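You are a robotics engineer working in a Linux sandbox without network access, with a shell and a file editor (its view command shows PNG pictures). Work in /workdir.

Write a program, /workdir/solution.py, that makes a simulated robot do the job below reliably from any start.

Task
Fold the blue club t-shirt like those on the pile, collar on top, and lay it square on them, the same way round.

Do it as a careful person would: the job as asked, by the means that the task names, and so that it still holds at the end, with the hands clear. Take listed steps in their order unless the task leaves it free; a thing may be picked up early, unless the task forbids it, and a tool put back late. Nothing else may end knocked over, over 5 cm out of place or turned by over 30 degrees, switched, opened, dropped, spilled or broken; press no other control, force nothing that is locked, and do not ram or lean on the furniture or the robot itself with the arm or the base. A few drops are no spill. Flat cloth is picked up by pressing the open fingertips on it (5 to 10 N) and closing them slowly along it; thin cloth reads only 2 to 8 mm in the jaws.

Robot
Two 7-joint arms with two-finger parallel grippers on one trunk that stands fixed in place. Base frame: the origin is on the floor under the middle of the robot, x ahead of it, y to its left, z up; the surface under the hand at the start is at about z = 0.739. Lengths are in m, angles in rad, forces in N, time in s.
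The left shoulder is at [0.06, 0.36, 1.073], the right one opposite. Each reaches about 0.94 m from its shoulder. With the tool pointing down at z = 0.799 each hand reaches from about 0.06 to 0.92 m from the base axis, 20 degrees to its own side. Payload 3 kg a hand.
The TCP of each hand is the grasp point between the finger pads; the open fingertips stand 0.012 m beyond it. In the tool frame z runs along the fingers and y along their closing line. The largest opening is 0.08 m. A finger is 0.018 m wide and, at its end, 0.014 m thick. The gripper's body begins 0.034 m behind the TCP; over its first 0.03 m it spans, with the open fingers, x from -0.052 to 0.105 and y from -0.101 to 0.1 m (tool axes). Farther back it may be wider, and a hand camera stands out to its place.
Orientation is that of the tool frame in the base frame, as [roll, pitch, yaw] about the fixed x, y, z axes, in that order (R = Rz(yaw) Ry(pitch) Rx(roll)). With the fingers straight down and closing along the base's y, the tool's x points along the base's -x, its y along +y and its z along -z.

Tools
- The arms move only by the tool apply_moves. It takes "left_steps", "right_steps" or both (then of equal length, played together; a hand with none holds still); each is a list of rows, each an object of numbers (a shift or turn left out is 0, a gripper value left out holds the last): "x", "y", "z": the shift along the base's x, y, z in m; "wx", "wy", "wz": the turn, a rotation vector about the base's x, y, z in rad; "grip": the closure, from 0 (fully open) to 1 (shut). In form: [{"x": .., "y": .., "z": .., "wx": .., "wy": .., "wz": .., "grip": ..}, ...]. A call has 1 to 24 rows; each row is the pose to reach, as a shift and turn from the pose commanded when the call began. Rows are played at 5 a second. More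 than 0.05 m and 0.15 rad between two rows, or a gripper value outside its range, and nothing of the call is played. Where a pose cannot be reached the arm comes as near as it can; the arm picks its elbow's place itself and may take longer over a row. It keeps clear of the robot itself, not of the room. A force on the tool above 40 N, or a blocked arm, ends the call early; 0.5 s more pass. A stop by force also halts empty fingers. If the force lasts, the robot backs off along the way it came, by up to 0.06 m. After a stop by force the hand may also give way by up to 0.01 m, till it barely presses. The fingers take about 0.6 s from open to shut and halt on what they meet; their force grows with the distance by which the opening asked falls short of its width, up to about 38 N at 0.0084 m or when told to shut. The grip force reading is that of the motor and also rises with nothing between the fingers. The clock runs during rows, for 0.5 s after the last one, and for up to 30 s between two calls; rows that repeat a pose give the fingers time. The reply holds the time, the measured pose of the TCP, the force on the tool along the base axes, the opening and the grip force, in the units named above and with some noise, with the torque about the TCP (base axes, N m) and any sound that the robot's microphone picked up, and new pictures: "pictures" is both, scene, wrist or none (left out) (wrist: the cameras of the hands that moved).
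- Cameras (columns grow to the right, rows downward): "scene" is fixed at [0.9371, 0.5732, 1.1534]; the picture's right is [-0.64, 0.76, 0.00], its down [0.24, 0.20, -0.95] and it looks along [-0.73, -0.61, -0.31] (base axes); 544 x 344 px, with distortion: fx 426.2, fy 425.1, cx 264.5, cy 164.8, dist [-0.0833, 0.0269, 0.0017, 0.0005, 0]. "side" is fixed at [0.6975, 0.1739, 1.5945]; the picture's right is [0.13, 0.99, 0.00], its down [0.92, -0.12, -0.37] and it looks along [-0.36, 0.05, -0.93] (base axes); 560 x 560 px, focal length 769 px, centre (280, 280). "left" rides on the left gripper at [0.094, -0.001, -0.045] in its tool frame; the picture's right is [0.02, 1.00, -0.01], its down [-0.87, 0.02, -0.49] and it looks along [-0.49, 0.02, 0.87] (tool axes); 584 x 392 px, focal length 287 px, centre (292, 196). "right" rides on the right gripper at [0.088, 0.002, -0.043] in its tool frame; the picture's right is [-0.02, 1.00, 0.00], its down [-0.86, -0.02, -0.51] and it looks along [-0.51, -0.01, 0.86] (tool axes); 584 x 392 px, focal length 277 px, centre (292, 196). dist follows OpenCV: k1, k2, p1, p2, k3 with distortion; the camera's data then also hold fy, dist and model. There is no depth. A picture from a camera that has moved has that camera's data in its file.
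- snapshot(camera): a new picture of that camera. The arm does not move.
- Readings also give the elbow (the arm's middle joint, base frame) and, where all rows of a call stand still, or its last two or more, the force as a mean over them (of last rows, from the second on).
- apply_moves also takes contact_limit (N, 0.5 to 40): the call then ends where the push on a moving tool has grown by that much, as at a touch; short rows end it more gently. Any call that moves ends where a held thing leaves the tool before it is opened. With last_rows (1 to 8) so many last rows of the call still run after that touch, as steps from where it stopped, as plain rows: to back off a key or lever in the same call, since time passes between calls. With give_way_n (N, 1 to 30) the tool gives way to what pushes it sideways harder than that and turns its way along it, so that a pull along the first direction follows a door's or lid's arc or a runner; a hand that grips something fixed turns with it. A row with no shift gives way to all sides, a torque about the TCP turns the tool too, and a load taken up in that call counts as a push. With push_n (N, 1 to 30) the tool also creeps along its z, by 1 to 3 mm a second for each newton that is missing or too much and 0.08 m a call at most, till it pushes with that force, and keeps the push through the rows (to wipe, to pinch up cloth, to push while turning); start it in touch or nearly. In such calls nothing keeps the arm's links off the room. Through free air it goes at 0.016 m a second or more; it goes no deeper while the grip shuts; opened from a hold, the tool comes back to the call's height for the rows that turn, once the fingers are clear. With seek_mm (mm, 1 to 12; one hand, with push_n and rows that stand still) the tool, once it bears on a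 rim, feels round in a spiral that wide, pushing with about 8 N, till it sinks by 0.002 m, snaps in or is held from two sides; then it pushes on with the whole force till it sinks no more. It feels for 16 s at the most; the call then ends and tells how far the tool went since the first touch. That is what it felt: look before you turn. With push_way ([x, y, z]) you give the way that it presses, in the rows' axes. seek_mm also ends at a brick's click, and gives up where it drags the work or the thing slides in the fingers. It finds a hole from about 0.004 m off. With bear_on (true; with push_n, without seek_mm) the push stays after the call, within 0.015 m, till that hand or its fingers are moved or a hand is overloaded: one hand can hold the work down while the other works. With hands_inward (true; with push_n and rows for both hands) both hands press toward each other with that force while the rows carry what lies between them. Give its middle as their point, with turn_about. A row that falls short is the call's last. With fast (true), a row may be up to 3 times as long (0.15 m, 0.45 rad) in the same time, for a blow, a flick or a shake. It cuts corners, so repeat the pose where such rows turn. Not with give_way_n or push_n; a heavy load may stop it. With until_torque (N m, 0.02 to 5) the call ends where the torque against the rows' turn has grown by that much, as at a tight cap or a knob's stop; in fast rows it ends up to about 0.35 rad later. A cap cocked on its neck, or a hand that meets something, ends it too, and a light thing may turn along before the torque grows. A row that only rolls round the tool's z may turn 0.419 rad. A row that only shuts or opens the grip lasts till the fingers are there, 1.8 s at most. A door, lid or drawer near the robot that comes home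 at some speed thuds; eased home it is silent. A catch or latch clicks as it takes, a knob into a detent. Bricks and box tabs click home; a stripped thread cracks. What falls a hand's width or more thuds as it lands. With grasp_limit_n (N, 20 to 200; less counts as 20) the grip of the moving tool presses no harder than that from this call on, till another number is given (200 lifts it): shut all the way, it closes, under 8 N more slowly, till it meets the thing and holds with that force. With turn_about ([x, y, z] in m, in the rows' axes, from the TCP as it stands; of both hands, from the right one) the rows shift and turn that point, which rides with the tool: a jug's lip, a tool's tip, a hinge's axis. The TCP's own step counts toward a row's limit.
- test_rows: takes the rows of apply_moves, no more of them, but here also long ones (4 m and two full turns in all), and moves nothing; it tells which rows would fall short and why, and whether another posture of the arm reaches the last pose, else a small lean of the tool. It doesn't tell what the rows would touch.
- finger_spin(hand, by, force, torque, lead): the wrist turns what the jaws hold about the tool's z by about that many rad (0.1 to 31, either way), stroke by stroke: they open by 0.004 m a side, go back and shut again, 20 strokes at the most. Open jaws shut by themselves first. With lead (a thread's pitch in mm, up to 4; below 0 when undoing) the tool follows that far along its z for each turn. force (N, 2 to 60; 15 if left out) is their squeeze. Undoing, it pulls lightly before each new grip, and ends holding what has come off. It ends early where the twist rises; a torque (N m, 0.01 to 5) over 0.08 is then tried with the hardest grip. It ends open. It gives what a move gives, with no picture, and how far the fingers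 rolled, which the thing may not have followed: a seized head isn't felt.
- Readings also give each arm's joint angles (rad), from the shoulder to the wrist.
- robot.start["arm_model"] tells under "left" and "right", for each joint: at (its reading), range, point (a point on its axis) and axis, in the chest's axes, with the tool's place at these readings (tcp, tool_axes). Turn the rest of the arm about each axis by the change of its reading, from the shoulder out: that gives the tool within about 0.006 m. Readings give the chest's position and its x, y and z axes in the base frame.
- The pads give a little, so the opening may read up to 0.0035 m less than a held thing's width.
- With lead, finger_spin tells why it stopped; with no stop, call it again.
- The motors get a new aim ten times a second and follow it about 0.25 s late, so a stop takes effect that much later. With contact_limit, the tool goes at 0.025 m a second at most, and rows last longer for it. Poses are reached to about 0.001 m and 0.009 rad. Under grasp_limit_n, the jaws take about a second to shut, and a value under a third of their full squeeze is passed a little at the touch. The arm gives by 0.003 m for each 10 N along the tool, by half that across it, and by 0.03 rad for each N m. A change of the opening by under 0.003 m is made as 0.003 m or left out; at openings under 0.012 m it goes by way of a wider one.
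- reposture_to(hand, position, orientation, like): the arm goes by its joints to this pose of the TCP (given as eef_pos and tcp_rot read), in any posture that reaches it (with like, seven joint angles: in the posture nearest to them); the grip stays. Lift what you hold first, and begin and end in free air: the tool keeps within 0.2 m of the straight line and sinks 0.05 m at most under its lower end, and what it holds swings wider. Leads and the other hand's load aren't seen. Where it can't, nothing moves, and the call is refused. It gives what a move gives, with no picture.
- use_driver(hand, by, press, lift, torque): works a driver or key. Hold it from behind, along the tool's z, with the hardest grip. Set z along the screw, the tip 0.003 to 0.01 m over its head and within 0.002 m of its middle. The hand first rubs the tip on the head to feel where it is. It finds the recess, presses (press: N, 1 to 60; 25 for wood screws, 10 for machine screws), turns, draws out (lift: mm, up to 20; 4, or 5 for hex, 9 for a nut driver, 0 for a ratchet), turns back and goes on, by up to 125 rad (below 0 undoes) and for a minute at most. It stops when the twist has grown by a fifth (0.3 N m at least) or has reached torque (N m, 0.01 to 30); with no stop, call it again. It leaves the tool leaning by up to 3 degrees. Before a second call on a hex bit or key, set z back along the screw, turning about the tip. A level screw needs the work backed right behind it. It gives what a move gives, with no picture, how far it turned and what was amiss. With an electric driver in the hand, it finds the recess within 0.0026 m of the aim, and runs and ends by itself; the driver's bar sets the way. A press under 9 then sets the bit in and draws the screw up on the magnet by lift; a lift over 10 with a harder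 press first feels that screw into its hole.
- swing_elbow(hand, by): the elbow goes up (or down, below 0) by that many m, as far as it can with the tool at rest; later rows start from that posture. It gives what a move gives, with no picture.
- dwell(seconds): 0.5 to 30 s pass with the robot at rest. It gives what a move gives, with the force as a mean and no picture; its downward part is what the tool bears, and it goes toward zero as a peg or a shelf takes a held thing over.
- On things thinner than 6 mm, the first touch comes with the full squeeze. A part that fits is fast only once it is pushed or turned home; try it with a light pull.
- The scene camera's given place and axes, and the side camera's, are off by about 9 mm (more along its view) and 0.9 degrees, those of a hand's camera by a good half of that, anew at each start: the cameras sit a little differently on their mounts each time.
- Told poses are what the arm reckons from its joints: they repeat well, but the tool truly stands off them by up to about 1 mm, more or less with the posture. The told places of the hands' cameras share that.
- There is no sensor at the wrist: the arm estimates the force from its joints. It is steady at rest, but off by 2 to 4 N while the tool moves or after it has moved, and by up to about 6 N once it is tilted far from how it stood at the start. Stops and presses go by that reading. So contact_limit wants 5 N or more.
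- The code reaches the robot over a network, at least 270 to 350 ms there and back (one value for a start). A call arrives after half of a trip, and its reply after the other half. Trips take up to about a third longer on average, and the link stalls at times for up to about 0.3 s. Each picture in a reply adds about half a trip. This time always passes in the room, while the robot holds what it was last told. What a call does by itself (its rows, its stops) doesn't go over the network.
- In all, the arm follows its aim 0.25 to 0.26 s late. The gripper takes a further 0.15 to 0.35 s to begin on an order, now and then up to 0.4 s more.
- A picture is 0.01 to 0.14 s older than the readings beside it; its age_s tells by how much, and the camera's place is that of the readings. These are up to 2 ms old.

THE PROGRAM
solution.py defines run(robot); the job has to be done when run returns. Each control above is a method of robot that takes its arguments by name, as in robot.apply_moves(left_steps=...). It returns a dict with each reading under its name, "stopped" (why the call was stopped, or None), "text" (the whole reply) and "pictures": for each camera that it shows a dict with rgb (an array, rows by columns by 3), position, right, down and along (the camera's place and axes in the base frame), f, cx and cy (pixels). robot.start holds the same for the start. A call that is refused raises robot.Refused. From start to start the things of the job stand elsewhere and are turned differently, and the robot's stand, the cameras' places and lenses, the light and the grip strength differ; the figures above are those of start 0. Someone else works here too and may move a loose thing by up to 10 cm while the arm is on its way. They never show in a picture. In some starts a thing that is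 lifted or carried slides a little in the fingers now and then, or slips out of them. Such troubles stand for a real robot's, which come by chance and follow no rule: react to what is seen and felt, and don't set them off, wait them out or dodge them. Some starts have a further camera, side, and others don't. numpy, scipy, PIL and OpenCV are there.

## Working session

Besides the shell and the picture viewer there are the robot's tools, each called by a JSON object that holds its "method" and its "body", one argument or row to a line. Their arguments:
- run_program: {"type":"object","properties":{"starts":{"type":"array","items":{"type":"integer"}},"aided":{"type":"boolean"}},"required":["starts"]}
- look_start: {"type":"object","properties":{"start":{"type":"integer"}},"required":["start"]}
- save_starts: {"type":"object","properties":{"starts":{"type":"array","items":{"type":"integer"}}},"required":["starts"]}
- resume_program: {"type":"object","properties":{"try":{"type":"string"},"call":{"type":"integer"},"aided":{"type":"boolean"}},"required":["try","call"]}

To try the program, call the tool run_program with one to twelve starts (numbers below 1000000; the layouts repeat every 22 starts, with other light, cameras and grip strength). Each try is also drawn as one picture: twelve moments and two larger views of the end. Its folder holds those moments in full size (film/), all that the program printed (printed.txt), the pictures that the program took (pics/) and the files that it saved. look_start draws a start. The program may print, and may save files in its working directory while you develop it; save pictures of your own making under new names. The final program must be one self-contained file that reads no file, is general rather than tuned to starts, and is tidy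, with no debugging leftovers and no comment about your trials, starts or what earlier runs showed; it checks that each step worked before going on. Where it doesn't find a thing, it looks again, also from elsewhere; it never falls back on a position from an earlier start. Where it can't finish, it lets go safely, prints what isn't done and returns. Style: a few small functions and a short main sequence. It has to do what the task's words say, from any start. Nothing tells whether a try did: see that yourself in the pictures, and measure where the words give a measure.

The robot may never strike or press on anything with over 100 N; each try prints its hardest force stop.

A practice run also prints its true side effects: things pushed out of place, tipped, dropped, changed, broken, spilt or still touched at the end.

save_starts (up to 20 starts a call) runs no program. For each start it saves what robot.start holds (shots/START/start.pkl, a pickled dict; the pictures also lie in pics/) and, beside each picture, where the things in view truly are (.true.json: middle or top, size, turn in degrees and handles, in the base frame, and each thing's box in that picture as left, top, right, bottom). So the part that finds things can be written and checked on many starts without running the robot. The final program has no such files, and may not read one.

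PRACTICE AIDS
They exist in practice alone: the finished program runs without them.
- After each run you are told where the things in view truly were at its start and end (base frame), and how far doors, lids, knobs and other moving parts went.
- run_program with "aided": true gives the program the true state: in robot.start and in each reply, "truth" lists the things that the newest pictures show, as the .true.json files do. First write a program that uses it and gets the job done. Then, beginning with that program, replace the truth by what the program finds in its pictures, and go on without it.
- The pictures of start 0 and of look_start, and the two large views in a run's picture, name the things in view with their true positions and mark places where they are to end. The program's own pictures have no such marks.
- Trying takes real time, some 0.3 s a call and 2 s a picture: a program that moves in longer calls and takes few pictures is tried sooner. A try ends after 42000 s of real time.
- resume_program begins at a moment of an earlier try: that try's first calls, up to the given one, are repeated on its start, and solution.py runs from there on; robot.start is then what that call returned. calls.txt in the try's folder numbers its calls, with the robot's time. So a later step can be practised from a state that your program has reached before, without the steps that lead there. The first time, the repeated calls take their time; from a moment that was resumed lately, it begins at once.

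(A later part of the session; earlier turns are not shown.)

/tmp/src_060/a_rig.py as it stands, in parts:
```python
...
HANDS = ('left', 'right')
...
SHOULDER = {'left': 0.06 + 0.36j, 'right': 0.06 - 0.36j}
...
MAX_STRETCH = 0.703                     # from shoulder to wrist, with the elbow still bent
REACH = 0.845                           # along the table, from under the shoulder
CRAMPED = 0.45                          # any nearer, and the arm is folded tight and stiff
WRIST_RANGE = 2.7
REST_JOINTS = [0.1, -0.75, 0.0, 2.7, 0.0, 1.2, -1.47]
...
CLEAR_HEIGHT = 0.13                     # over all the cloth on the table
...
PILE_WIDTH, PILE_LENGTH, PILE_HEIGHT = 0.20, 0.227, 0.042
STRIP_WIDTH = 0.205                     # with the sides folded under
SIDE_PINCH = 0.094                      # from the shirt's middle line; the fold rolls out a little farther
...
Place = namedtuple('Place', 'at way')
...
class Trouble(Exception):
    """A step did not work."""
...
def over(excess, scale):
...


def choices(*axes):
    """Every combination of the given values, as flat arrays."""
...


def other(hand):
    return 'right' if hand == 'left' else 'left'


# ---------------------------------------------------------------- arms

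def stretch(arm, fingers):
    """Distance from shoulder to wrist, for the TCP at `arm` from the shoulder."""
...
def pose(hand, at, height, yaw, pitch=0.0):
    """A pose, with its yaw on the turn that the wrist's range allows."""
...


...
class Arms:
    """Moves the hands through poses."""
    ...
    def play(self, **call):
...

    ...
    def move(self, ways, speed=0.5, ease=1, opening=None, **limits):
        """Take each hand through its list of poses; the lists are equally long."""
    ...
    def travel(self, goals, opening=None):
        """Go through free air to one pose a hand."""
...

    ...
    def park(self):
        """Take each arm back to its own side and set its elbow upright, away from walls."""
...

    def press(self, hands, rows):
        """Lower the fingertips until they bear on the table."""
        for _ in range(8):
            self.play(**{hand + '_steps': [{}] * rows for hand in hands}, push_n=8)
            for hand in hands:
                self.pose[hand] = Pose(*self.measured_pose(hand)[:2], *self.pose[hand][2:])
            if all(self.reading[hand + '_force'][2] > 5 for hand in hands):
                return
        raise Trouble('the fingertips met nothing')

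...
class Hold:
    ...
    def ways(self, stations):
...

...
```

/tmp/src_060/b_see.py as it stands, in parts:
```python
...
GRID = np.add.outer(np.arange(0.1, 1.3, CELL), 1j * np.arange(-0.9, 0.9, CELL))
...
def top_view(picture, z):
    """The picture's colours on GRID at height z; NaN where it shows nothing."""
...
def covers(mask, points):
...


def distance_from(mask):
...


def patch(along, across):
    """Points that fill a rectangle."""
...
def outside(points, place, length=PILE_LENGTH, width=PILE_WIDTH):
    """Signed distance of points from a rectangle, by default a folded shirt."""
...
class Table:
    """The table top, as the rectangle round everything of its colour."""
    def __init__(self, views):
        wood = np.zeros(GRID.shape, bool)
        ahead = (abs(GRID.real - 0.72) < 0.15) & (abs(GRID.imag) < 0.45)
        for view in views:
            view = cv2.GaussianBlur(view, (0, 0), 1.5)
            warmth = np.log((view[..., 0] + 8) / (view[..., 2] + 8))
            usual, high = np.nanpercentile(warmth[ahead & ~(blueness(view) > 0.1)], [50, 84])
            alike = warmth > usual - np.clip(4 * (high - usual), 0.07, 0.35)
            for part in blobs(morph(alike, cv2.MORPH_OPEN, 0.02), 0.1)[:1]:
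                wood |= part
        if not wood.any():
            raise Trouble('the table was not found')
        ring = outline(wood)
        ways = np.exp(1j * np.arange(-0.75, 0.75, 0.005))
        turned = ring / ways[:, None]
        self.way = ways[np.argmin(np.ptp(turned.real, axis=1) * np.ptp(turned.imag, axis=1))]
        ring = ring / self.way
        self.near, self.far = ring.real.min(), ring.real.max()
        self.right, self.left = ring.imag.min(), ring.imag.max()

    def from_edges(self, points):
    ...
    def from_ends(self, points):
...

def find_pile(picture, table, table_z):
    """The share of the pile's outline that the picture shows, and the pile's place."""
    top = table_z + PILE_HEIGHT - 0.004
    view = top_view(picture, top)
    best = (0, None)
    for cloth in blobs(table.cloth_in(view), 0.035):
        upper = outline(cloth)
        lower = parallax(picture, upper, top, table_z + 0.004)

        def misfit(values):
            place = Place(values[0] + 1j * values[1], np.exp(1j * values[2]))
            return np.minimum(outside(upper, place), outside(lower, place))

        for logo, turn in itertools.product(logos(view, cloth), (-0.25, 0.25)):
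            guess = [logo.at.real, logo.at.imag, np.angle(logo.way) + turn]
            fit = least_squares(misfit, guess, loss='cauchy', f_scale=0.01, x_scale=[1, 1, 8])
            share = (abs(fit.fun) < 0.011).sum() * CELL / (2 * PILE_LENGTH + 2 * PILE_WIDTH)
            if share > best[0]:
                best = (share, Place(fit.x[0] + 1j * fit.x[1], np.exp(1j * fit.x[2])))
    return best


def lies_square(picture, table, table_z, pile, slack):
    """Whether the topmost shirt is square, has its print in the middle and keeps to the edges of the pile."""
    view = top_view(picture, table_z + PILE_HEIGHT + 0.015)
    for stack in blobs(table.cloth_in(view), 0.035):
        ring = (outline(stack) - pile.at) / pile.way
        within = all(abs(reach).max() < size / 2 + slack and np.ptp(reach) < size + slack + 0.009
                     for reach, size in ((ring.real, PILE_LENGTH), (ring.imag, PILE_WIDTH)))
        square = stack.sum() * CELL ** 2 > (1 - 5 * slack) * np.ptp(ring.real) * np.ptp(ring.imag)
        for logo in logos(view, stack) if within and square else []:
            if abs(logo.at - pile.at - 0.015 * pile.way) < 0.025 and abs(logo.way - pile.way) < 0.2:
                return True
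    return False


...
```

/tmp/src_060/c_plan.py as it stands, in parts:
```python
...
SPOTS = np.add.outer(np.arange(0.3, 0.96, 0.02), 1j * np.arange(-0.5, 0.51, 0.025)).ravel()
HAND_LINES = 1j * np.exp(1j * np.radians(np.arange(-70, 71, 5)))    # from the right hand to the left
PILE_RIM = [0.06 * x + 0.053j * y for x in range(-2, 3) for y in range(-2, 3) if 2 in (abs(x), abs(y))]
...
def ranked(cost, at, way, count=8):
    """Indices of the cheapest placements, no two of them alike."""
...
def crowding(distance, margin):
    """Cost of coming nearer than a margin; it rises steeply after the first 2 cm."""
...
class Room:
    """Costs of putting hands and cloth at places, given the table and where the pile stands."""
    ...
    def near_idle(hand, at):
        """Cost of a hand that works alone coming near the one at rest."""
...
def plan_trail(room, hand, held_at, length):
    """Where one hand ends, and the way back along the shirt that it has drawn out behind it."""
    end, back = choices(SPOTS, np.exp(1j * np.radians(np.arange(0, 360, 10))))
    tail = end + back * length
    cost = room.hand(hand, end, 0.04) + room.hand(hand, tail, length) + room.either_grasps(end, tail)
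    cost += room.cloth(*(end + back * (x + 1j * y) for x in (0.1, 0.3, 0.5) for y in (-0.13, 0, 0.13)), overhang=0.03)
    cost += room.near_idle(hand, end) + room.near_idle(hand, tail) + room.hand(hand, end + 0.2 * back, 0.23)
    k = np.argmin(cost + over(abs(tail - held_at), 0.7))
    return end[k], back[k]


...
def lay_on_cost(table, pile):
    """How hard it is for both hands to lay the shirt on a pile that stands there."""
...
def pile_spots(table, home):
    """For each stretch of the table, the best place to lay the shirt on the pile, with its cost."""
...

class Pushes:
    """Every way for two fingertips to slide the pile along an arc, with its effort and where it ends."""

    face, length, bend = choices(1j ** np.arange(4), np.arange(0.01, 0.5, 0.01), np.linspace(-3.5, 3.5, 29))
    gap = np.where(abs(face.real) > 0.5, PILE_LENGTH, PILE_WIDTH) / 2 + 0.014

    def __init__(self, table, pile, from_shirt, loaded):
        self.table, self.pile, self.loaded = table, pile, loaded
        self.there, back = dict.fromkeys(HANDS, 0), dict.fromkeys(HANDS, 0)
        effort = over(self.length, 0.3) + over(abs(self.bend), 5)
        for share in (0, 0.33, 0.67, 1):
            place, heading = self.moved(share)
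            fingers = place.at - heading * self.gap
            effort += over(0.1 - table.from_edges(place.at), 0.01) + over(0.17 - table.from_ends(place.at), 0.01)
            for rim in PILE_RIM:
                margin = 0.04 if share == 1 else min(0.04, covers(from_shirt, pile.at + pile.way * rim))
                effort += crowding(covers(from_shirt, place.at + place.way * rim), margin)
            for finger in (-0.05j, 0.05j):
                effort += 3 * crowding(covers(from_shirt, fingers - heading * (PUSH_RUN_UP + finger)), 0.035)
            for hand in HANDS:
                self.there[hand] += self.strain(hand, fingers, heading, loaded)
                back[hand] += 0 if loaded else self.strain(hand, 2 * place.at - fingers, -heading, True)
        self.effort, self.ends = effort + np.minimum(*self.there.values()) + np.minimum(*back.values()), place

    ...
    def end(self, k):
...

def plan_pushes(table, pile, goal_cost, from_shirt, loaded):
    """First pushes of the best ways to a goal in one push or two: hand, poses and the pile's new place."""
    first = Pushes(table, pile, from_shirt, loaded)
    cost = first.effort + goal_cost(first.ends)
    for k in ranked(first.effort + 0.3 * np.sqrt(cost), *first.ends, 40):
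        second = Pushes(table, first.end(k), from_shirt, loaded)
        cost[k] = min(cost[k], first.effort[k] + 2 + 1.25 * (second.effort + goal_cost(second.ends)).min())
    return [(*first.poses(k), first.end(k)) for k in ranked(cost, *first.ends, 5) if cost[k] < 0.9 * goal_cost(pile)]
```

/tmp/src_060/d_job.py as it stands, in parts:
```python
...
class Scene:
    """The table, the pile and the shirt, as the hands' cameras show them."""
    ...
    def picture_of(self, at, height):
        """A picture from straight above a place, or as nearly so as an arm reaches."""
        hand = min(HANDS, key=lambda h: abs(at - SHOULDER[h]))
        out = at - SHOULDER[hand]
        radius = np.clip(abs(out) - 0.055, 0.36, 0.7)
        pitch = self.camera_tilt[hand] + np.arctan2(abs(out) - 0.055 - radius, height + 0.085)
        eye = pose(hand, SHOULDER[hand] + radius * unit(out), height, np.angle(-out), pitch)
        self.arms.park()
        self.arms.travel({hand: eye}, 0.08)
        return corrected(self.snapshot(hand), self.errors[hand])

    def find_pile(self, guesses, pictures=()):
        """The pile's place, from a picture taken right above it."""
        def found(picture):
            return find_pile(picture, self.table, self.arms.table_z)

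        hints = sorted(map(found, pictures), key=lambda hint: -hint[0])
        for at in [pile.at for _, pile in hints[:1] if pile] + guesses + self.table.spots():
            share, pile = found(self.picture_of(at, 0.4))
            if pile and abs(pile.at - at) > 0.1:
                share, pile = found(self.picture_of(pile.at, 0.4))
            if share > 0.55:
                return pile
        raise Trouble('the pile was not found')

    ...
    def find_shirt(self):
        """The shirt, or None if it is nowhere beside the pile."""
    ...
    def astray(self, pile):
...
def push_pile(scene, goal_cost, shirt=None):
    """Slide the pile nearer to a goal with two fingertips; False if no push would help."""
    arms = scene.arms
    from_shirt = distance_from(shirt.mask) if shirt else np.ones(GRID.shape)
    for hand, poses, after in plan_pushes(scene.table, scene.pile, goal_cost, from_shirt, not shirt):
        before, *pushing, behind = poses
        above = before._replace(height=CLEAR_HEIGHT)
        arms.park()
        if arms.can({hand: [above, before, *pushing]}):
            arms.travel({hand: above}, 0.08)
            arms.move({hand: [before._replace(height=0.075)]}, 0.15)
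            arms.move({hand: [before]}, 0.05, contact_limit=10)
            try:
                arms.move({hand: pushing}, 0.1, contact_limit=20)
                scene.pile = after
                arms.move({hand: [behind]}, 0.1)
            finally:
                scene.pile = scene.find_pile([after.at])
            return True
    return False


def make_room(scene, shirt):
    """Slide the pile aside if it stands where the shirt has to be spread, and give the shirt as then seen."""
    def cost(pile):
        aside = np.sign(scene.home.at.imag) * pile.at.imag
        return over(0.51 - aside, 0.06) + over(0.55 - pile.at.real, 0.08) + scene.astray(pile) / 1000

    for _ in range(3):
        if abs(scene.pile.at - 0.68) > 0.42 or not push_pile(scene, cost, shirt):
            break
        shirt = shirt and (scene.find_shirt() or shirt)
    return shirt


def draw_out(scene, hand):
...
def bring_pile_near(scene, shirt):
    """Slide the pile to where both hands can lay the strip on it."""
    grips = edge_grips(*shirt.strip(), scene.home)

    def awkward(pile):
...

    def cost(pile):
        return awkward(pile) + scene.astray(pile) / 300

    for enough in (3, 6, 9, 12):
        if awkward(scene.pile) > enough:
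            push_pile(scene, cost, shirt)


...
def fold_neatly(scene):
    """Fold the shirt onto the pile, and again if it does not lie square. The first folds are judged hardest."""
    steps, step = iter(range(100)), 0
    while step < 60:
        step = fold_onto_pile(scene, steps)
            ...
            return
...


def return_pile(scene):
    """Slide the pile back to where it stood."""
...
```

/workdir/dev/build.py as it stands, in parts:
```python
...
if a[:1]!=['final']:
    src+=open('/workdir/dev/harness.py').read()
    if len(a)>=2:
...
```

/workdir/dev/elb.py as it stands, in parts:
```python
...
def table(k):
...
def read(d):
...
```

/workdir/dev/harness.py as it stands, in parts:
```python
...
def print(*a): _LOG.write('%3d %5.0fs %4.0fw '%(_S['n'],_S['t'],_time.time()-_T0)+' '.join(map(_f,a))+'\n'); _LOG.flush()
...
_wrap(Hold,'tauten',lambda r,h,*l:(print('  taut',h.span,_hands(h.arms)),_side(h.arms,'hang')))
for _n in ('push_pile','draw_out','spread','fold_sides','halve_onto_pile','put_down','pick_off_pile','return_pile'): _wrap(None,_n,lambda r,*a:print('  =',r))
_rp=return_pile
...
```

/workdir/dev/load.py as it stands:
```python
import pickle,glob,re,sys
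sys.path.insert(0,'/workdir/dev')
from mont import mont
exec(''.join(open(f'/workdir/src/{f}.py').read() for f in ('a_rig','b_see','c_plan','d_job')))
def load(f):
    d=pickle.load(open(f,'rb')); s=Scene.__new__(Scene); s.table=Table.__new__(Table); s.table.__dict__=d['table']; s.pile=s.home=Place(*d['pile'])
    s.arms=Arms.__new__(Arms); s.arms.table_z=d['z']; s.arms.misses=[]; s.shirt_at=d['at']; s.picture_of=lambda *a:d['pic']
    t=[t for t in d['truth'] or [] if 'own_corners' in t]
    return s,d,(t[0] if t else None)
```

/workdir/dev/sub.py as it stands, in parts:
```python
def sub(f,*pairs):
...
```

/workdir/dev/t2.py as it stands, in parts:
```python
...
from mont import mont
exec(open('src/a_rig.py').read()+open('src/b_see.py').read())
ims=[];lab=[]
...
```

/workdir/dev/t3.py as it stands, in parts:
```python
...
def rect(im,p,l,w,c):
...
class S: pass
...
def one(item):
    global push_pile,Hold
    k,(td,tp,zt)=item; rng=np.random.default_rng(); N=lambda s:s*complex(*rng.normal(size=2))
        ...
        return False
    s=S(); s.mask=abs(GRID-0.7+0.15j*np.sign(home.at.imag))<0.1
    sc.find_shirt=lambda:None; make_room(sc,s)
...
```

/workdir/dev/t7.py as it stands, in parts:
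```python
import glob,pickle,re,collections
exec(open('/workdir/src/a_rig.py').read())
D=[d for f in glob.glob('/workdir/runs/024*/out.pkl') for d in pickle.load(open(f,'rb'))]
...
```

```bash
cd /workdir; cat dev/sub.py; python3 - <<'E'
exec(open('dev/sub.py').read())
sub('src/a_rig.py',
("""REACH = 0.845                           # along the table, from under the shoulder
""","""REACH = 0.845                           # along the table, from under the shoulder
FULL_REACH = 0.89                       # the same with the fingers pointing outward
"""),
("""STRIP_WIDTH = 0.205 ""","""FOLDED_HEIGHT = 0.019
STRIP_WIDTH = 0.205 """),
("""    return 'right' if hand == 'left' else 'left'
""","""    return 'right' if hand == 'left' else 'left'


def nearer_hand(at):
    return min(HANDS, key=lambda hand: abs(at - SHOULDER[hand]))
"""),
("""    def press(self, hands, rows):
        \"\"\"Lower the fingertips until they bear on the table.\"\"\"
        for _ in range(8):
            self.play(**{hand + '_steps': [{}] * rows for hand in hands}, push_n=8)
""","""    def press(self, hands, rows, **way):
        \"\"\"Lower the fingertips until they bear on what is under them.\"\"\"
        for _ in range(8):
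            self.play(**{hand + '_steps': [{}] * rows for hand in hands}, push_n=8, **way)
"""))
sub('src/b_see.py',
("""        ways = np.exp(1j * np.arange(-0.75, 0.75, 0.005))
        turned = ring / ways[:, None]
        self.way = ways[np.argmin(np.ptp(turned.real, axis=1) * np.ptp(turned.imag, axis=1))]
""","""        ways = np.exp(1j * np.arange(-1.2, 1.2, 0.005))
        turned = ring / ways[:, None]
        depth, width = np.ptp(turned.real, axis=1), np.ptp(turned.imag, axis=1)
        self.way = ways[np.argmin(depth * width + (depth > width))]
"""),
("""def find_pile(picture, table, table_z):
    \"\"\"The share of the pile's outline that the picture shows, and the pile's place.\"\"\"
    top = table_z + PILE_HEIGHT - 0.004
""","""def find_pile(picture, table, table_z, loaded=False):
    \"\"\"The share of the pile's outline that the picture shows, and its place; `loaded`, the shirt lies on it.\"\"\"
    top = table_z + PILE_HEIGHT + FOLDED_HEIGHT * loaded - 0.004
"""),
("np.minimum(outside(upper, place), outside(lower, place))","np.minimum(outside(upper, place) - 0.005 * loaded, outside(lower, place))"),
("view = top_view(picture, table_z + PILE_HEIGHT + 0.015)","view = top_view(picture, table_z + PILE_HEIGHT + FOLDED_HEIGHT - 0.004)"))
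sub('src/c_plan.py',
("""HAND_LINES = ""","""HEADINGS = np.exp(1j * np.radians(np.arange(0, 360, 10)))
HAND_LINES = """),
("choices(SPOTS, np.exp(1j * np.radians(np.arange(0, 360, 10))))","choices(SPOTS, HEADINGS)"),
("""class Pushes:
""","""def passing(table, from_shirt, pile, place, stays):
    \"\"\"Cost of sliding the pile to a place. Unless it stays there, it may be as near to the shirt as it was.\"\"\"
    cost = over(0.1 - table.from_edges(place.at), 0.01) + over(0.17 - table.from_ends(place.at), 0.01)
    for rim in PILE_RIM:
        margin = 0.04 if stays else min(0.04, covers(from_shirt, pile.at + pile.way * rim))
        cost += crowding(covers(from_shirt, place.at + place.way * rim), margin)
    return cost


def plan_pull(table, pile, goal_cost, from_shirt):
    \"\"\"Drawing the pile along by its leading edge: the hand, where its fingertips bear, and the shift.\"\"\"
    hand = nearer_hand(pile.at)
    heading, length = choices(HEADINGS, np.arange(0.03, 0.4, 0.01))
    lead = heading / np.maximum(abs(heading.real) / (PILE_LENGTH - 0.04), abs(heading.imag) / (PILE_WIDTH - 0.04)) / 2
    fingers, shift = pile.at + pile.way * lead, pile.way * heading * length
    cost = np.sqrt(goal_cost(Place(pile.at + shift, pile.way))) + Room.near_idle(hand, fingers + shift)
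    cost += over(abs(fingers - SHOULDER[hand]) - FULL_REACH + 0.015, 0.0005)
    cost += over(0.55 - abs(fingers + shift - SHOULDER[hand]), 0.02)
    for share in (0.33, 0.67, 1):
        cost += passing(table, from_shirt, pile, Place(pile.at + share * shift, pile.way), share == 1)
    return hand, fingers[cost.argmin()], shift[cost.argmin()]


class Pushes:
"""),
("""            effort += over(0.1 - table.from_edges(place.at), 0.01) + over(0.17 - table.from_ends(place.at), 0.01)
            for rim in PILE_RIM:
                margin = 0.04 if share == 1 else min(0.04, covers(from_shirt, pile.at + pile.way * rim))
                effort += crowding(covers(from_shirt, place.at + place.way * rim), margin)
""","""            effort += passing(table, from_shirt, pile, place, share == 1)
"""))
sub('src/d_job.py',
("""        hand = min(HANDS, key=lambda h: abs(at - SHOULDER[h]))
        out =""","""        hand = nearer_hand(at)
        out ="""),
("def find_pile(self, guesses, pictures=()):","def find_pile(self, guesses, pictures=(), loaded=False):"),
("            return find_pile(picture, self.table, self.arms.table_z)\n","            return find_pile(picture, self.table, self.arms.table_z, loaded)\n"),
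("scene.pile = scene.find_pile([after.at])","scene.pile = scene.find_pile([after.at], loaded=not shirt)"),
("""def make_room(scene, shirt):
""","""def pull_pile(scene, goal_cost, shirt):
    \"\"\"Draw the pile nearer by its top, where it stands too far off for the fingers to get behind it.\"\"\"
    arms, down = scene.arms, [0, 0, -1]
    hand, at, shift = plan_pull(scene.table, scene.pile, goal_cost, distance_from(shirt.mask))
    above = pose(hand, at, CLEAR_HEIGHT, np.angle(SHOULDER[hand] - at), 0.7)
    arms.park()
    arms.travel({hand: above}, 0.02)
    arms.move({hand: [above._replace(height=PILE_HEIGHT + 0.022)]}, 0.1)
    arms.press([hand], 8, push_way=down)
    try:
        arms.move({hand: [arms.pose[hand]._replace(at=at + shift)]}, 0.04, push_n=7, push_way=down)
    finally:
        scene.pile = scene.find_pile([scene.pile.at + shift])


def make_room(scene, shirt):
"""),
("""    for enough in (3, 6, 9, 12):
        if awkward(scene.pile) > enough:
            push_pile(scene, cost, shirt)
""","""    for _ in range(3):
        if abs(scene.pile.at - SHOULDER[nearer_hand(scene.pile.at)]) > 0.78:
            pull_pile(scene, cost, shirt)
    for enough in (3, 6, 9, 12):
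        if awkward(scene.pile) > enough:
            push_pile(scene, cost, shirt)
"""),
("""    steps, step = iter(range(100)), 0
""","""    if min(outside(shoulder, scene.pile) for shoulder in SHOULDER.values()) > FULL_REACH:
        raise Trouble('the pile is out of reach')
    steps, step = iter(range(100)), 0
"""))
sub('dev/t3.py',("global push_pile,Hold","global push_pile,Hold,pull_pile"),
("    s=S(); s.mask=abs","""    def pull_pile(scene,goal,shirt):
        fs=distance_from(shirt.mask); h,at,sh=plan_pull(T,scene.pile,goal,fs); cnt[0]+=10
        scene.pile=after=Place(scene.pile.at+sh+N(.004),scene.pile.way*np.exp(1j*N(.04).real)); rect(im,after,.227,.2,(120,120,120))
        cnt[1]=min(cnt[1],covers(fs,after.at+after.way*patch((-.115,.115),(-.1,.1))).min())
    s=S(); s.mask=abs"""))
sub('dev/harness.py',("for _n in ('push_pile',","for _n in ('pull_pile','push_pile',"))
E
python3 -c "
import pickle; d=pickle.load(open('dev/new.pkl','rb')); print(list(d)); print(d[56],d[73],d[1053])"; time python3 dev/t3.py dev/new.pkl 56 73 1053 34 1042 5
```

```text
def sub(f,*pairs):
    s=open(f).read()
    for a,b in pairs:
        assert s.count(a)==1,(f,a,s.count(a))
        s=s.replace(a,b)
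    open(f,'w').write(s)
[1009, 1010, 1011, 1016, 1020, 1022, 1023, 1027, 1036, 1042, 1046, 1053, 1055, 56, 73, 5, 34]
({'way': (0.735+0.678j), 'near': 0.296, 'far': 1.0, 'right': -1.254, 'left': 0.065}, ((1.129-0.27j), (0.37+0.929j)), 0.745) ({'way': (0.735+0.678j), 'near': 0.3045, 'far': 1.01, 'right': -1.251, 'left': 0.07}, ((1.026-0.24j), (0.469+0.883j)), 0.742) ({'way': np.complex128(0.8457058285970619+0.5336493712888236j), 'near': np.float64(0.39479916747115984), 'far': np.float64(1.0947991674711597), 'left': np.float64(0.4540061008951419), 'right': np.float64(-0.8659938991048581)}, (np.complex128(0.9138903500901492-0.11402362693666612j), np.complex128(0.8358984522400856+0.5488841203228867j)), 0.74)
1042 r0 near 0.54 | E0.31 pin 15.8 str 51.0 p12 lay  4.3 gap 0.022 0.23 back 2 9.6 R0.82 ov0.07 | E0.31 pin  3.3 str 49.5 p12 lay  8.6 gap 0.023 0.22 back 2 5.1 R0.81 ov0.09
1053 r0 near 0.47 | E0.31 pin  3.5 str 12.1 p10 lay  8.5 gap 0.098 0.13 back 2 2.2 R0.78 ov0.01 | E0.31 pin  2.8 str 12.1 p11 lay  5.3 gap 0.049 0.21 back 2 2.3 R0.79 ov0.00
56 r0 near 0.40 | E0.31 pin  1.2 str 17.7 p20 lay 300.8 gap 0.082 0.12 back 2 81.4 R0.77 ov-0.02 | E0.47 pin  2.0 str 17.7 p20 lay 238.0 gap 0.078 0.11 back 2 97.4 R0.76 ov-0.02
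73 r0 near 0.41 | E0.31 pin  2.0 str 12.9 p11 lay  1.8 gap 0.044 0.16 back 2 1.9 R0.76 ov-0.01 | E0.47 pin  4.2 str 15.0 p11 lay  4.9 gap 0.042 0.13 back 3 7.9 R0.75 ov0.00
 5 r0 near 0.34 | E0.47 pin  2.7 str 11.0 p12 lay  2.1 gap 0.029 0.22 back 2 1.4 R0.74 ov-0.03 | E0.47 pin  4.9 str  9.1 p11 lay  1.4 gap 0.031 0.20 back 2 1.6 R0.76 ov-0.03
34 r0 near 0.50 | E0.37 pin 16.4 str 28.4 p2 lay 11.4 gap 0.016 0.16 back 1 0.3 R0.81 ov0.04 | E0.31 pin  4.7 str 28.4 p1 lay 24.7 gap 0.006 0.16 back 1 0.7 R0.82 ov0.01
real	0m21.762s
user	0m38.144s
sys	0m0.395s
```

```bash
cd /workdir; cat > dev/e25.py <<'E'
def main(robot):
    arms=Arms(robot); s=Scene(arms); print('table',s.table.__dict__,'rim',min(outside(shoulder, s.pile) for shoulder in SHOULDER.values()))
    if min(outside(shoulder, s.pile) for shoulder in SHOULDER.values())>FULL_REACH: return
    shirt=s.find_shirt(); cost=lambda p:lay_on_cost(s.table,p)+s.astray(p)/300
    pull_pile(s,cost,shirt); print(cost(s.pile))
    push_pile(s,cost,shirt); print(cost(s.pile))
    _rp(s); print('astray',s.astray(s.pile)); arms.park()
E
python3 dev/build.py dev/e25.py
```

```text
(no output)
```

{"method": "run_program", "body": {
  "starts": [73,1053,1042,5,56],
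  "aided": true
}}

```text
start 73: the program ran to its end; ended at 195 s after 74 calls; force stops 0; side effects: none; picture: runs/065_start73/film.png
truly, at the start (base frame, m): blue club t-shirt middle [0.792, 0.002, 0.77], its own corners (two of the hem, then the upper outer ends) [[0.738, -0.057, 0.742], [0.812, -0.022, 0.745], [0.862, -0.049, 0.741], [0.687, -0.005, 0.741]], the middle of its top edge [0.86, 0.078, 0.75], 18% lying open
truly, at the end (base frame, m): blue club t-shirt middle [0.792, 0.002, 0.77], its own corners (two of the hem, then the upper outer ends) [[0.737, -0.057, 0.742], [0.812, -0.022, 0.745], [0.862, -0.049, 0.741], [0.687, -0.005, 0.741]], the middle of its top edge [0.86, 0.078, 0.75], 17% lying open

start 1053: the program ran to its end; ended at 263 s after 99 calls; force stops 0; side effects: none; picture: runs/065_start1053/film.png
truly, at the start (base frame, m): blue club t-shirt middle [0.657, 0.251, 0.77], its own corners (two of the hem, then the upper outer ends) [[0.576, 0.257, 0.742], [0.651, 0.221, 0.745], [0.661, 0.165, 0.741], [0.585, 0.328, 0.741]], the middle of its top edge [0.758, 0.246, 0.749], 18% lying open
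truly, at the end (base frame, m): blue club t-shirt middle [0.657, 0.25, 0.77], its own corners (two of the hem, then the upper outer ends) [[0.576, 0.257, 0.742], [0.651, 0.221, 0.744], [0.661, 0.165, 0.741], [0.585, 0.328, 0.741]], the middle of its top edge [0.758, 0.246, 0.749], 18% lying open

start 1042: the program ran to its end; ended at 197 s after 78 calls; force stops 0; side effects: club pile was pushed out of place; picture: runs/065_start1042/film.png
truly, at the start (base frame, m): blue club t-shirt middle [0.826, 0.041, 0.769], its own corners (two of the hem, then the upper outer ends) [[0.748, 0.058, 0.741], [0.816, 0.012, 0.744], [0.818, -0.045, 0.74], [0.767, 0.127, 0.74]], the middle of its top edge [0.926, 0.021, 0.748], 18% lying open; folded club t-shirt middle [0.861, -0.37, 0.77], turned -105.0 degrees; folded club t-shirt middle [0.868, -0.375, 0.749], turned -108.0 degrees
truly, at the end (base frame, m): blue club t-shirt middle [0.826, 0.041, 0.769], its own corners (two of the hem, then the upper outer ends) [[0.748, 0.058, 0.741], [0.816, 0.012, 0.744], [0.818, -0.045, 0.74], [0.767, 0.127, 0.74]], the middle of its top edge [0.926, 0.021, 0.748], 18% lying open; folded club t-shirt middle [0.896, -0.325, 0.77], turned -123.0 degrees; folded club t-shirt middle [0.899, -0.335, 0.749], turned -125.0 degrees

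start 5: the program ran to its end; ended at 80 s after 35 calls; force stops 0; side effects: club pile was pushed out of place; picture: runs/065_start5/film.png
truly, at the start (base frame, m): blue club t-shirt middle [0.829, 0.027, 0.77], its own corners (two of the hem, then the upper outer ends) [[0.901, -0.009, 0.741], [0.845, 0.053, 0.744], [0.857, 0.108, 0.741], [0.865, -0.072, 0.741]], the middle of its top edge [0.737, 0.07, 0.749], 18% lying open; folded club t-shirt middle [0.854, 0.348, 0.771], turned 94.0 degrees; folded club t-shirt middle [0.841, 0.352, 0.75], turned 92.0 degrees
truly, at the end (base frame, m): blue club t-shirt middle [0.829, 0.027, 0.77], its own corners (two of the hem, then the upper outer ends) [[0.901, -0.009, 0.741], [0.845, 0.053, 0.744], [0.857, 0.108, 0.741], [0.865, -0.072, 0.741]], the middle of its top edge [0.737, 0.07, 0.749], 18% lying open; folded club t-shirt middle [0.71, 0.255, 0.771], turned 94.0 degrees; folded club t-shirt middle [0.698, 0.26, 0.75], turned 92.0 degrees

start 56: the program ran to its end; ended at 42 s after 21 calls; force stops 0; side effects: none; picture: runs/065_start56/film.png
truly, at the start (base frame, m): blue club t-shirt middle [0.775, 0.036, 0.774], its own corners (two of the hem, then the upper outer ends) [[0.695, 0.031, 0.745], [0.774, 0.005, 0.748], [0.791, -0.05, 0.745], [0.695, 0.103, 0.745]], the middle of its top edge [0.877, 0.043, 0.753], 18% lying open
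truly, at the end (base frame, m): blue club t-shirt middle [0.775, 0.036, 0.774], its own corners (two of the hem, then the upper outer ends) [[0.695, 0.031, 0.745], [0.774, 0.005, 0.748], [0.791, -0.05, 0.745], [0.695, 0.103, 0.745]], the middle of its top edge [0.877, 0.043, 0.753], 18% lying open
```

```bash
cd /workdir; cp /tmp/final_a.py solution.py; tail -n 40 $(ls -d runs/* | tail -5 | sed 's|$|/log.txt|') | cut -c1-200
```

```text
==> runs/065_start1042/log.txt <==
 21    42s   31w PILE P[(0.858,-0.371) -16] true [P[(0.861,-0.370) -15] P[(0.868,-0.375) -18]] z 0.739
 21    42s   31w table {w:(0.981,0.194) n:0.515 f:1.189 r:-0.866 l:0.456} rim 0.665
 24    49s   35w SHIRT (0.822,0.044) area 0.030 up False hem 14.120 long 0.244 open None strip None 0.180
 24    49s   35w > pull_pile
 34    79s   64w PILE P[(0.654,-0.154) -16] true [P[(0.656,-0.153) -15] P[(0.663,-0.158) -17]] z 0.739
 34    79s   64w   = None
 34    79s   64w 7.541
 34    79s   64w > push_pile
 34    79s   65w   = False
 34    79s   65w 7.541
 34    79s   65w > return_pile
 34    79s   65w > push_pile
 64   159s  125w > push_pile
 78   196s  153w PILE P[(0.887,-0.332) -26] true [P[(0.896,-0.325) -33] P[(0.899,-0.335) -35]] z 0.739
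 78   196s  153w   = True
 78   196s  153w > push_pile
 78   196s  153w   = False
 78   196s  153w Traceback (most recent call last):
  File "solution.py", line 1446, in run
    try: main(_Robot(robot))
         ~~~~^^^^^^^^^^^^^^^
  File "solution.py", line 1456, in main
    _rp(s); print('astray',s.astray(s.pile)); arms.park()
    ~~~^^^
  File "solution.py", line 1400, in w
    try: r=fn(*a,**k)
           ~~^^^^^^^^
  File "solution.py", line 1348, in return_pile
    raise Trouble('no push would take it there')
<run_path>.Trouble: no push would take it there

 78   196s  153w END

==> runs/065_start1053/log.txt <==
 21    45s   30w PILE P[(0.914,-0.116) 35] true [P[(0.914,-0.113) 35] P[(0.926,-0.111) 32]] z 0.739
 21    45s   30w table {w:(0.853,0.523) n:0.395 f:1.118 r:-0.853 l:0.464} rim 0.751
 24    52s   34w SHIRT (0.652,0.253) area 0.030 up False hem 13.217 long 0.241 open None strip None 0.180
 24    52s   34w > pull_pile
 34    81s   63w PILE P[(0.705,-0.057) 33] true [P[(0.702,-0.055) 35] P[(0.715,-0.053) 32]] z 0.739
 34    81s   63w   = None
 34    81s   63w 6.947
 34    81s   63w > push_pile
 45   113s   86w PILE P[(0.678,-0.011) 27] true [P[(0.676,-0.010) 29] P[(0.689,-0.014) 26]] z 0.739
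 45   113s   86w   = True
 45   113s   86w 4.542
 45   113s   86w > return_pile
 45   113s   86w > push_pile
 74   192s  174w > push_pile
 98   259s  232w   = None
 98   259s  232w astray 3.133
 99   263s  234w END

==> runs/065_start5/log.txt <==
 21    43s   31w PILE P[(0.853,0.350) -178] true [P[(0.854,0.348) -176] P[(0.841,0.352) -178]] z 0.739
 21    43s   31w table {w:(1.000,-0.000) n:0.338 f:1.040 r:-0.576 l:0.740} rim 0.678
 24    50s   35w SHIRT (0.834,0.022) area 0.029 up False hem 13.832 long 0.238 open None strip None 0.180
 24    50s   35w > pull_pile
 30    70s   55w    short: apply_moves left hand out of reach, approached as far as the arm can: row 22 (row 22: joint 6 at its end (1 is at the shoulder); short by 0.005 m and 0.0 rad)
 31    71s   56w    short: apply_moves left hand out of reach, approached as far as the arm can: row 1 (row 1: joint 6 at its end (1 is at the shoulder); short by 0.005 m and 0.0 rad)
 35    79s   63w PILE P[(0.709,0.257) -178] true [P[(0.710,0.255) -176] P[(0.698,0.260) -178]] z 0.739
 35    79s   63w Traceback (most recent call last):
  File "solution.py", line 1446, in run
    try: main(_Robot(robot))
         ~~~~^^^^^^^^^^^^^^^
  File "solution.py", line 1454, in main
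    pull_pile(s,cost,shirt); print(cost(s.pile))
    ~~~~~~~~~^^^^^^^^^^^^^^
  File "solution.py", line 1400, in w
    try: r=fn(*a,**k)
           ~~^^^^^^^^
  File "solution.py", line 1104, in pull_pile
    arms.move({hand: [arms.pose[hand]._replace(at=at + shift)]}, 0.04, push_n=7, push_way=down)
    ~~~~~~~~~^^^^^^^^^^^^^^^^^^^^^^^^^^^^^^^^^^^^^^^^^^^^^^^^^^^^^^^^^^^^^^^^^^^^^^^^^^^^^^^^^^
  File "solution.py", line 237, in move
    raise Trouble(self.reading['stopped'] or 'an arm fell short')
<run_path>.Trouble: an arm fell short

 35    79s   63w END

==> runs/065_start56/log.txt <==
 21    42s   29w PILE P[(1.131,-0.266) 68] true [] z 0.744
 21    42s   29w table {w:(0.728,0.685) n:0.289 f:1.004 r:-1.248 l:0.059} rim 0.936
 21    42s   29w END

==> runs/065_start73/log.txt <==
 21    43s   30w PILE P[(1.026,-0.240) 62] true [] z 0.741
 21    43s   30w table {w:(0.725,0.689) n:0.303 f:1.032 r:-1.259 l:0.061} rim 0.827
 24    52s   36w SHIRT (0.790,-0.001) area 0.030 up False hem 14.096 long 0.246 open None strip None 0.180
 24    52s   36w > pull_pile
 35    81s   63w PILE P[(0.821,-0.281) 59] true [P[(0.821,-0.281) 60] P[(0.829,-0.270) 58]] z 0.741
 35    81s   63w   = None
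 35    81s   63w 949.974
 35    81s   63w > push_pile
 35    81s   64w   = False
 35    81s   64w 949.974
 35    81s   64w > return_pile
 35    81s   64w > push_pile
 46   115s   98w PILE P[(0.840,-0.199) 88] true [P[(0.841,-0.207) 76] P[(0.850,-0.199) 74]] z 0.741
 46   115s   98w   = True
 46   115s   98w > push_pile
 73   190s  188w   = None
 73   190s  188w astray 5.829
 74   194s  190w END
```

```bash
cd /workdir; python3 - <<'E'
exec(open('dev/sub.py').read())
sub('src/d_job.py',
("""        \"\"\"The pile's place, from a picture taken right above it.\"\"\"
""","""        \"\"\"The pile's place, from a picture taken right above it; `loaded`, the shirt may lie on it.\"\"\"
"""),
("            return find_pile(picture, self.table, self.arms.table_z, loaded)\n",
"""            fits = [find_pile(picture, self.table, self.arms.table_z, load) for load in {False, loaded}]
            return max(fits, key=lambda fit: fit[0])
"""),
("np.angle(SHOULDER[hand] - at), 0.7)","np.angle(SHOULDER[hand] - at), 0.25)"))
E
python3 dev/build.py dev/e25.py
```

```text
(no output)
```

{"method": "run_program", "body": {
  "starts": [73,1053,1042,5],
  "aided": true
}}

```text
start 73: the program ran to its end; ended at 165 s after 59 calls; force stops 0; side effects: none; picture: runs/066_start73/film.png
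truly, at the start (base frame, m): blue club t-shirt middle [0.792, 0.002, 0.77], its own corners (two of the hem, then the upper outer ends) [[0.738, -0.057, 0.742], [0.812, -0.022, 0.745], [0.862, -0.049, 0.741], [0.687, -0.005, 0.741]], the middle of its top edge [0.86, 0.078, 0.75], 18% lying open
truly, at the end (base frame, m): blue club t-shirt middle [0.792, 0.002, 0.77], its own corners (two of the hem, then the upper outer ends) [[0.738, -0.057, 0.742], [0.812, -0.022, 0.745], [0.862, -0.049, 0.741], [0.687, -0.005, 0.741]], the middle of its top edge [0.86, 0.078, 0.75], 17% lying open

start 1053: the program ran to its end; ended at 193 s after 69 calls; force stops 0; side effects: none; picture: runs/066_start1053/film.png
truly, at the start (base frame, m): blue club t-shirt middle [0.657, 0.251, 0.77], its own corners (two of the hem, then the upper outer ends) [[0.576, 0.257, 0.742], [0.651, 0.221, 0.745], [0.661, 0.165, 0.741], [0.585, 0.328, 0.741]], the middle of its top edge [0.758, 0.246, 0.749], 18% lying open
truly, at the end (base frame, m): blue club t-shirt middle [0.657, 0.251, 0.77], its own corners (two of the hem, then the upper outer ends) [[0.576, 0.257, 0.742], [0.651, 0.221, 0.744], [0.661, 0.165, 0.741], [0.585, 0.328, 0.741]], the middle of its top edge [0.758, 0.246, 0.749], 18% lying open

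start 1042: the program ran to its end; ended at 154 s after 57 calls; force stops 0; side effects: none; picture: runs/066_start1042/film.png
truly, at the start (base frame, m): blue club t-shirt middle [0.826, 0.041, 0.769], its own corners (two of the hem, then the upper outer ends) [[0.748, 0.058, 0.741], [0.816, 0.012, 0.744], [0.818, -0.045, 0.74], [0.767, 0.127, 0.74]], the middle of its top edge [0.926, 0.021, 0.748], 18% lying open; folded club t-shirt middle [0.861, -0.37, 0.77], turned -105.0 degrees; folded club t-shirt middle [0.868, -0.375, 0.749], turned -108.0 degrees
truly, at the end (base frame, m): blue club t-shirt middle [0.826, 0.041, 0.769], its own corners (two of the hem, then the upper outer ends) [[0.748, 0.058, 0.741], [0.816, 0.012, 0.744], [0.818, -0.045, 0.74], [0.767, 0.127, 0.74]], the middle of its top edge [0.926, 0.021, 0.748], 18% lying open; folded club t-shirt middle [0.89, -0.331, 0.77], turned -123.0 degrees; folded club t-shirt middle [0.894, -0.339, 0.749], turned -126.0 degrees

start 5: the program ran to its end; ended at 184 s after 69 calls; force stops 0; side effects: none; picture: runs/066_start5/film.png
truly, at the start (base frame, m): blue club t-shirt middle [0.829, 0.027, 0.77], its own corners (two of the hem, then the upper outer ends) [[0.901, -0.009, 0.741], [0.845, 0.053, 0.744], [0.857, 0.108, 0.741], [0.865, -0.072, 0.741]], the middle of its top edge [0.737, 0.07, 0.749], 18% lying open; folded club t-shirt middle [0.854, 0.348, 0.771], turned 94.0 degrees; folded club t-shirt middle [0.841, 0.352, 0.75], turned 92.0 degrees
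truly, at the end (base frame, m): blue club t-shirt middle [0.829, 0.027, 0.77], its own corners (two of the hem, then the upper outer ends) [[0.901, -0.009, 0.741], [0.845, 0.053, 0.744], [0.857, 0.108, 0.741], [0.865, -0.072, 0.741]], the middle of its top edge [0.737, 0.07, 0.749], 18% lying open
```

```bash
cd /workdir; cp /tmp/final_a.py solution.py; tail -n 40 $(ls -d runs/* | tail -4 | sed 's|$|/log.txt|') | grep -v ' = \| > ' | cut -c1-200
```

```text
==> runs/066_start1042/log.txt <==
 21    44s   26w PILE P[(0.857,-0.370) -16] true [P[(0.861,-0.370) -15] P[(0.868,-0.375) -18]] z 0.739
 21    44s   26w table {w:(0.981,0.194) n:0.517 f:1.196 r:-0.867 l:0.456} rim 0.664
 24    52s   31w SHIRT (0.820,0.045) area 0.030 up False hem 14.506 long 0.246 open None strip None 0.180
 34    81s   55w PILE P[(0.653,-0.154) -17] true [P[(0.655,-0.154) -15] P[(0.662,-0.159) -17]] z 0.739
 34    81s   55w 7.083
 34    81s   56w 7.083
 46   121s   86w PILE P[(0.815,-0.275) -56] true [P[(0.819,-0.275) -54] P[(0.818,-0.288) -56]] z 0.739
 57   153s  106w PILE P[(0.885,-0.330) -35] true [P[(0.890,-0.331) -33] P[(0.894,-0.339) -36]] z 0.739
 57   153s  106w Traceback (most recent call last):
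  File "solution.py", line 1447, in run
    try: main(_Robot(robot))
         ~~~~^^^^^^^^^^^^^^^
  File "solution.py", line 1457, in main
    _rp(s); print('astray',s.astray(s.pile)); arms.park()
    ~~~^^^
  File "solution.py", line 1401, in w
    try: r=fn(*a,**k)
           ~~^^^^^^^^
  File "solution.py", line 1349, in return_pile
    raise Trouble('no push would take it there')
<run_path>.Trouble: no push would take it there

 57   153s  106w END

==> runs/066_start1053/log.txt <==
 21    45s   27w PILE P[(0.913,-0.116) 34] true [P[(0.914,-0.113) 35] P[(0.926,-0.111) 32]] z 0.740
 21    45s   27w table {w:(0.855,0.518) n:0.399 f:1.120 r:-0.851 l:0.469} rim 0.751
 24    52s   31w SHIRT (0.652,0.252) area 0.030 up False hem 12.893 long 0.242 open None strip None 0.180
 34    81s   54w PILE P[(0.705,-0.057) 33] true [P[(0.703,-0.055) 35] P[(0.716,-0.053) 32]] z 0.740
 34    81s   54w 6.897
 45   113s   74w PILE P[(0.679,-0.012) 27] true [P[(0.677,-0.010) 29] P[(0.690,-0.014) 26]] z 0.740
 45   113s   74w 4.591
 56   150s  129w PILE P[(0.718,-0.171) -3] true [P[(0.716,-0.169) -1] P[(0.725,-0.173) -4]] z 0.740
 68   190s  158w PILE P[(0.896,-0.111) 31] true [P[(0.896,-0.107) 32] P[(0.907,-0.106) 29]] z 0.740
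 68   190s  158w astray 3.595
 69   193s  160w END

==> runs/066_start5/log.txt <==
 21    41s   26w PILE P[(0.853,0.350) -178] true [P[(0.854,0.348) -176] P[(0.841,0.352) -178]] z 0.740
 21    41s   26w table {w:(1.000,0.005) n:0.339 f:1.040 r:-0.581 l:0.736} rim 0.679
 24    48s   30w SHIRT (0.836,0.022) area 0.029 up False hem 13.661 long 0.239 open None strip None 0.180
 34    75s   52w PILE P[(0.662,0.229) -177] true [P[(0.660,0.227) -176] P[(0.647,0.231) -178]] z 0.740
 34    75s   52w 129.587
 45   106s   81w PILE P[(0.586,0.216) -173] true [P[(0.583,0.213) -172] P[(0.578,0.214) -174]] z 0.740
 45   106s   81w 4.417
 56   136s  101w PILE P[(0.569,0.300) -166] true [P[(0.567,0.297) -166] P[(0.561,0.297) -167]] z 0.740
 68   180s  135w PILE P[(0.858,0.356) -176] true [P[(0.857,0.354) -175] P[(0.851,0.357) -177]] z 0.740
 68   180s  135w astray 0.531
 69   183s  137w END

==> runs/066_start73/log.txt <==
 21    44s   27w PILE P[(1.026,-0.241) 62] true [] z 0.741
 21    44s   27w table {w:(0.725,0.689) n:0.302 f:1.030 r:-1.255 l:0.065} rim 0.827
 24    53s   32w SHIRT (0.790,-0.000) area 0.030 up False hem 14.193 long 0.245 open None strip None 0.180
 35    86s   59w PILE P[(0.815,-0.280) 60] true [P[(0.815,-0.279) 61] P[(0.823,-0.269) 59]] z 0.741
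 35    86s   59w 900.128
 35    86s   60w 900.128
 46   120s   91w PILE P[(0.834,-0.203) 77] true [P[(0.835,-0.207) 78] P[(0.843,-0.198) 75]] z 0.741
 58   160s  135w PILE P[(1.014,-0.261) 69] true [] z 0.741
 58   160s  135w astray 6.407
 59   165s  137w END
```

```bash
cd /workdir; cat > dev/t19.py <<'E'
exec(open('dev/load.py').read())
import time
from multiprocessing import Pool
def one(item):
    global push_pile
    k,(td,tp,zt)=item; rng=np.random.default_rng(k); N=lambda s:s*complex(*rng.normal(size=2))
    T=Table.__new__(Table); T.__dict__=td; home=Place(*tp); sc=Scene.__new__(Scene); sc.table=T; sc.home=home; cnt=[0,0]
    def push_pile(scene,goal,shirt=None):
        t=time.time(); P=plan_pushes(T,scene.pile,goal,np.ones(GRID.shape),True); cnt[1]=max(cnt[1],time.time()-t)
        for h,poses,after in P:
            scene.pile=Place(after.at+N(.006),after.way*np.exp(1j*N(.06).real)); cnt[0]+=1; return True
        return False
    S=sorted(pile_spots(T,home),key=lambda s:s[0]); S=[s for s in S if s[0]<S[0][0]+5]; msg='%4d'%k; worst=0
    for c,p in [S[0],S[len(S)//2],S[-1]]:
        sc.pile=p; cnt[0]=0
        try: return_pile(sc)
        except Trouble: pass
        msg+=' | %d %2.0fmm %2.0f'%(cnt[0],1000*abs(sc.pile.at-home.at),abs(np.degrees(np.angle(sc.pile.way/home.way)))); worst=max(worst,sc.astray(sc.pile))
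    return msg+' %.0fs'%cnt[1],worst
D={**pickle.load(open('dev/layouts.pkl','rb')),**pickle.load(open('dev/new.pkl','rb'))}; del D[56]
R=Pool(2).map(one,[kv for kv in D.items() if not sys.argv[1:] or str(kv[0]) in sys.argv[1:]])
print(len(R))
for m,w in R:
    if w>7 or sys.argv[1:]: print(m)
E
time python3 dev/t19.py
```

```text
59
  34 | 4 11mm  5 | 3 26mm  3 | 4  5mm 11 1s
1042 | 2 13mm 13 | 4 10mm  3 | 3 21mm 34 1s
1053 | 2  9mm  6 | 2 11mm 15 | 3 26mm 22 1s
  73 | 2 21mm 12 | 2 13mm 13 | 3 22mm 17 1s
real	1m48.443s
user	3m20.796s
sys	0m0.086s
```

```bash
cd /workdir; python3 - <<'E'
exec(open('dev/sub.py').read())
s=open('src/c_plan.py').read(); s=s[:s.index('def plan_pushes')]+'''def plan_pushes(table, pile, goal_cost, from_shirt, loaded):
    """First pushes of the best ways to a goal in a few pushes: hand, poses and the pile's new place."""
    def search(place, breadths):
        pushes = Pushes(table, place, from_shirt, loaded)
        total = pushes.effort + goal_cost(pushes.ends)
        for k in ranked(pushes.effort + 0.3 * np.sqrt(total), *pushes.ends, breadths[0]) if breadths else ():
            total[k] = min(total[k], pushes.effort[k] + 2 + 1.25 * search(pushes.end(k), breadths[1:])[1].min())
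        return pushes, total

    first, cost = search(pile, [40])
    if loaded and cost.min() > 10:
        first, cost = search(pile, [40, 12])
    return [(*first.poses(k), first.end(k)) for k in ranked(cost, *first.ends, 5) if cost[k] < 0.9 * goal_cost(pile)]
'''
open('src/c_plan.py','w').write(s)
sub('dev/t19.py',("[S[0],S[len(S)//2],S[-1]]","[S[0],S[len(S)//2],S[-1]]+[(0,Place(0.653-0.154j,np.exp(-0.3j)))]*2*(k==1042)"))
E
time python3 dev/t19.py 34 1042 1053 73 5 1022
```

```text
6
   5 | 2  7mm  3 | 2 21mm  5 | 2  9mm  0 1s
  34 | 4  5mm  0 | 3  4mm  7 | 3 14mm  6 7s
1022 | 2  8mm  2 | 2  7mm  4 | 4  9mm  8 7s
1042 | 3  8mm 18 | 3  6mm  5 | 3 21mm 34 | 3  9mm  5 | 3 21mm 10 7s
1053 | 3 20mm  5 | 3  3mm 12 | 4 14mm  6 7s
  73 | 2 21mm 12 | 2 13mm 13 | 3 22mm 17 7s
real	1m43.946s
user	3m3.024s
sys	0m0.164s
```

```bash
cd /workdir; sed -e "s|for h,poses,after in P:|for h,poses,after in P:\n            print('%.3f %.3f %.0f -> %.3f %.3f %.0f %s'%(scene.pile.at.real,scene.pile.at.imag,np.degrees(np.angle(scene.pile.way)),after.at.real,after.at.imag,np.degrees(np.angle(after.way)),h))|" dev/t19.py > /tmp/t19v.py; python3 /tmp/t19v.py 1042
```

```text
0.680 -0.125 6 -> 0.685 -0.165 10 right
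0.697 -0.180 6 -> 0.733 -0.377 15 right
0.730 -0.371 17 -> 0.858 -0.362 -9 right
0.680 -0.175 6 -> 0.740 -0.172 1 left
0.737 -0.180 2 -> 0.740 -0.350 -0 right
0.735 -0.351 -5 -> 0.853 -0.372 -15 right
0.640 0.125 -6 -> 0.608 0.020 -28 left
0.613 0.017 -25 -> 0.838 -0.261 -78 right
0.840 -0.267 -78 -> 0.882 -0.368 -56 right
0.653 -0.154 -17 -> 0.702 -0.165 -9 left
0.700 -0.167 -5 -> 0.700 -0.327 4 right
0.705 -0.330 1 -> 0.861 -0.362 -24 right
0.653 -0.154 -17 -> 0.702 -0.165 -9 left
0.705 -0.175 -4 -> 0.703 -0.325 3 right
0.707 -0.325 1 -> 0.862 -0.358 -25 right
1
1042 | 3  8mm 18 | 3  6mm  5 | 3 21mm 34 | 3  9mm  5 | 3 21mm 10 7s
```

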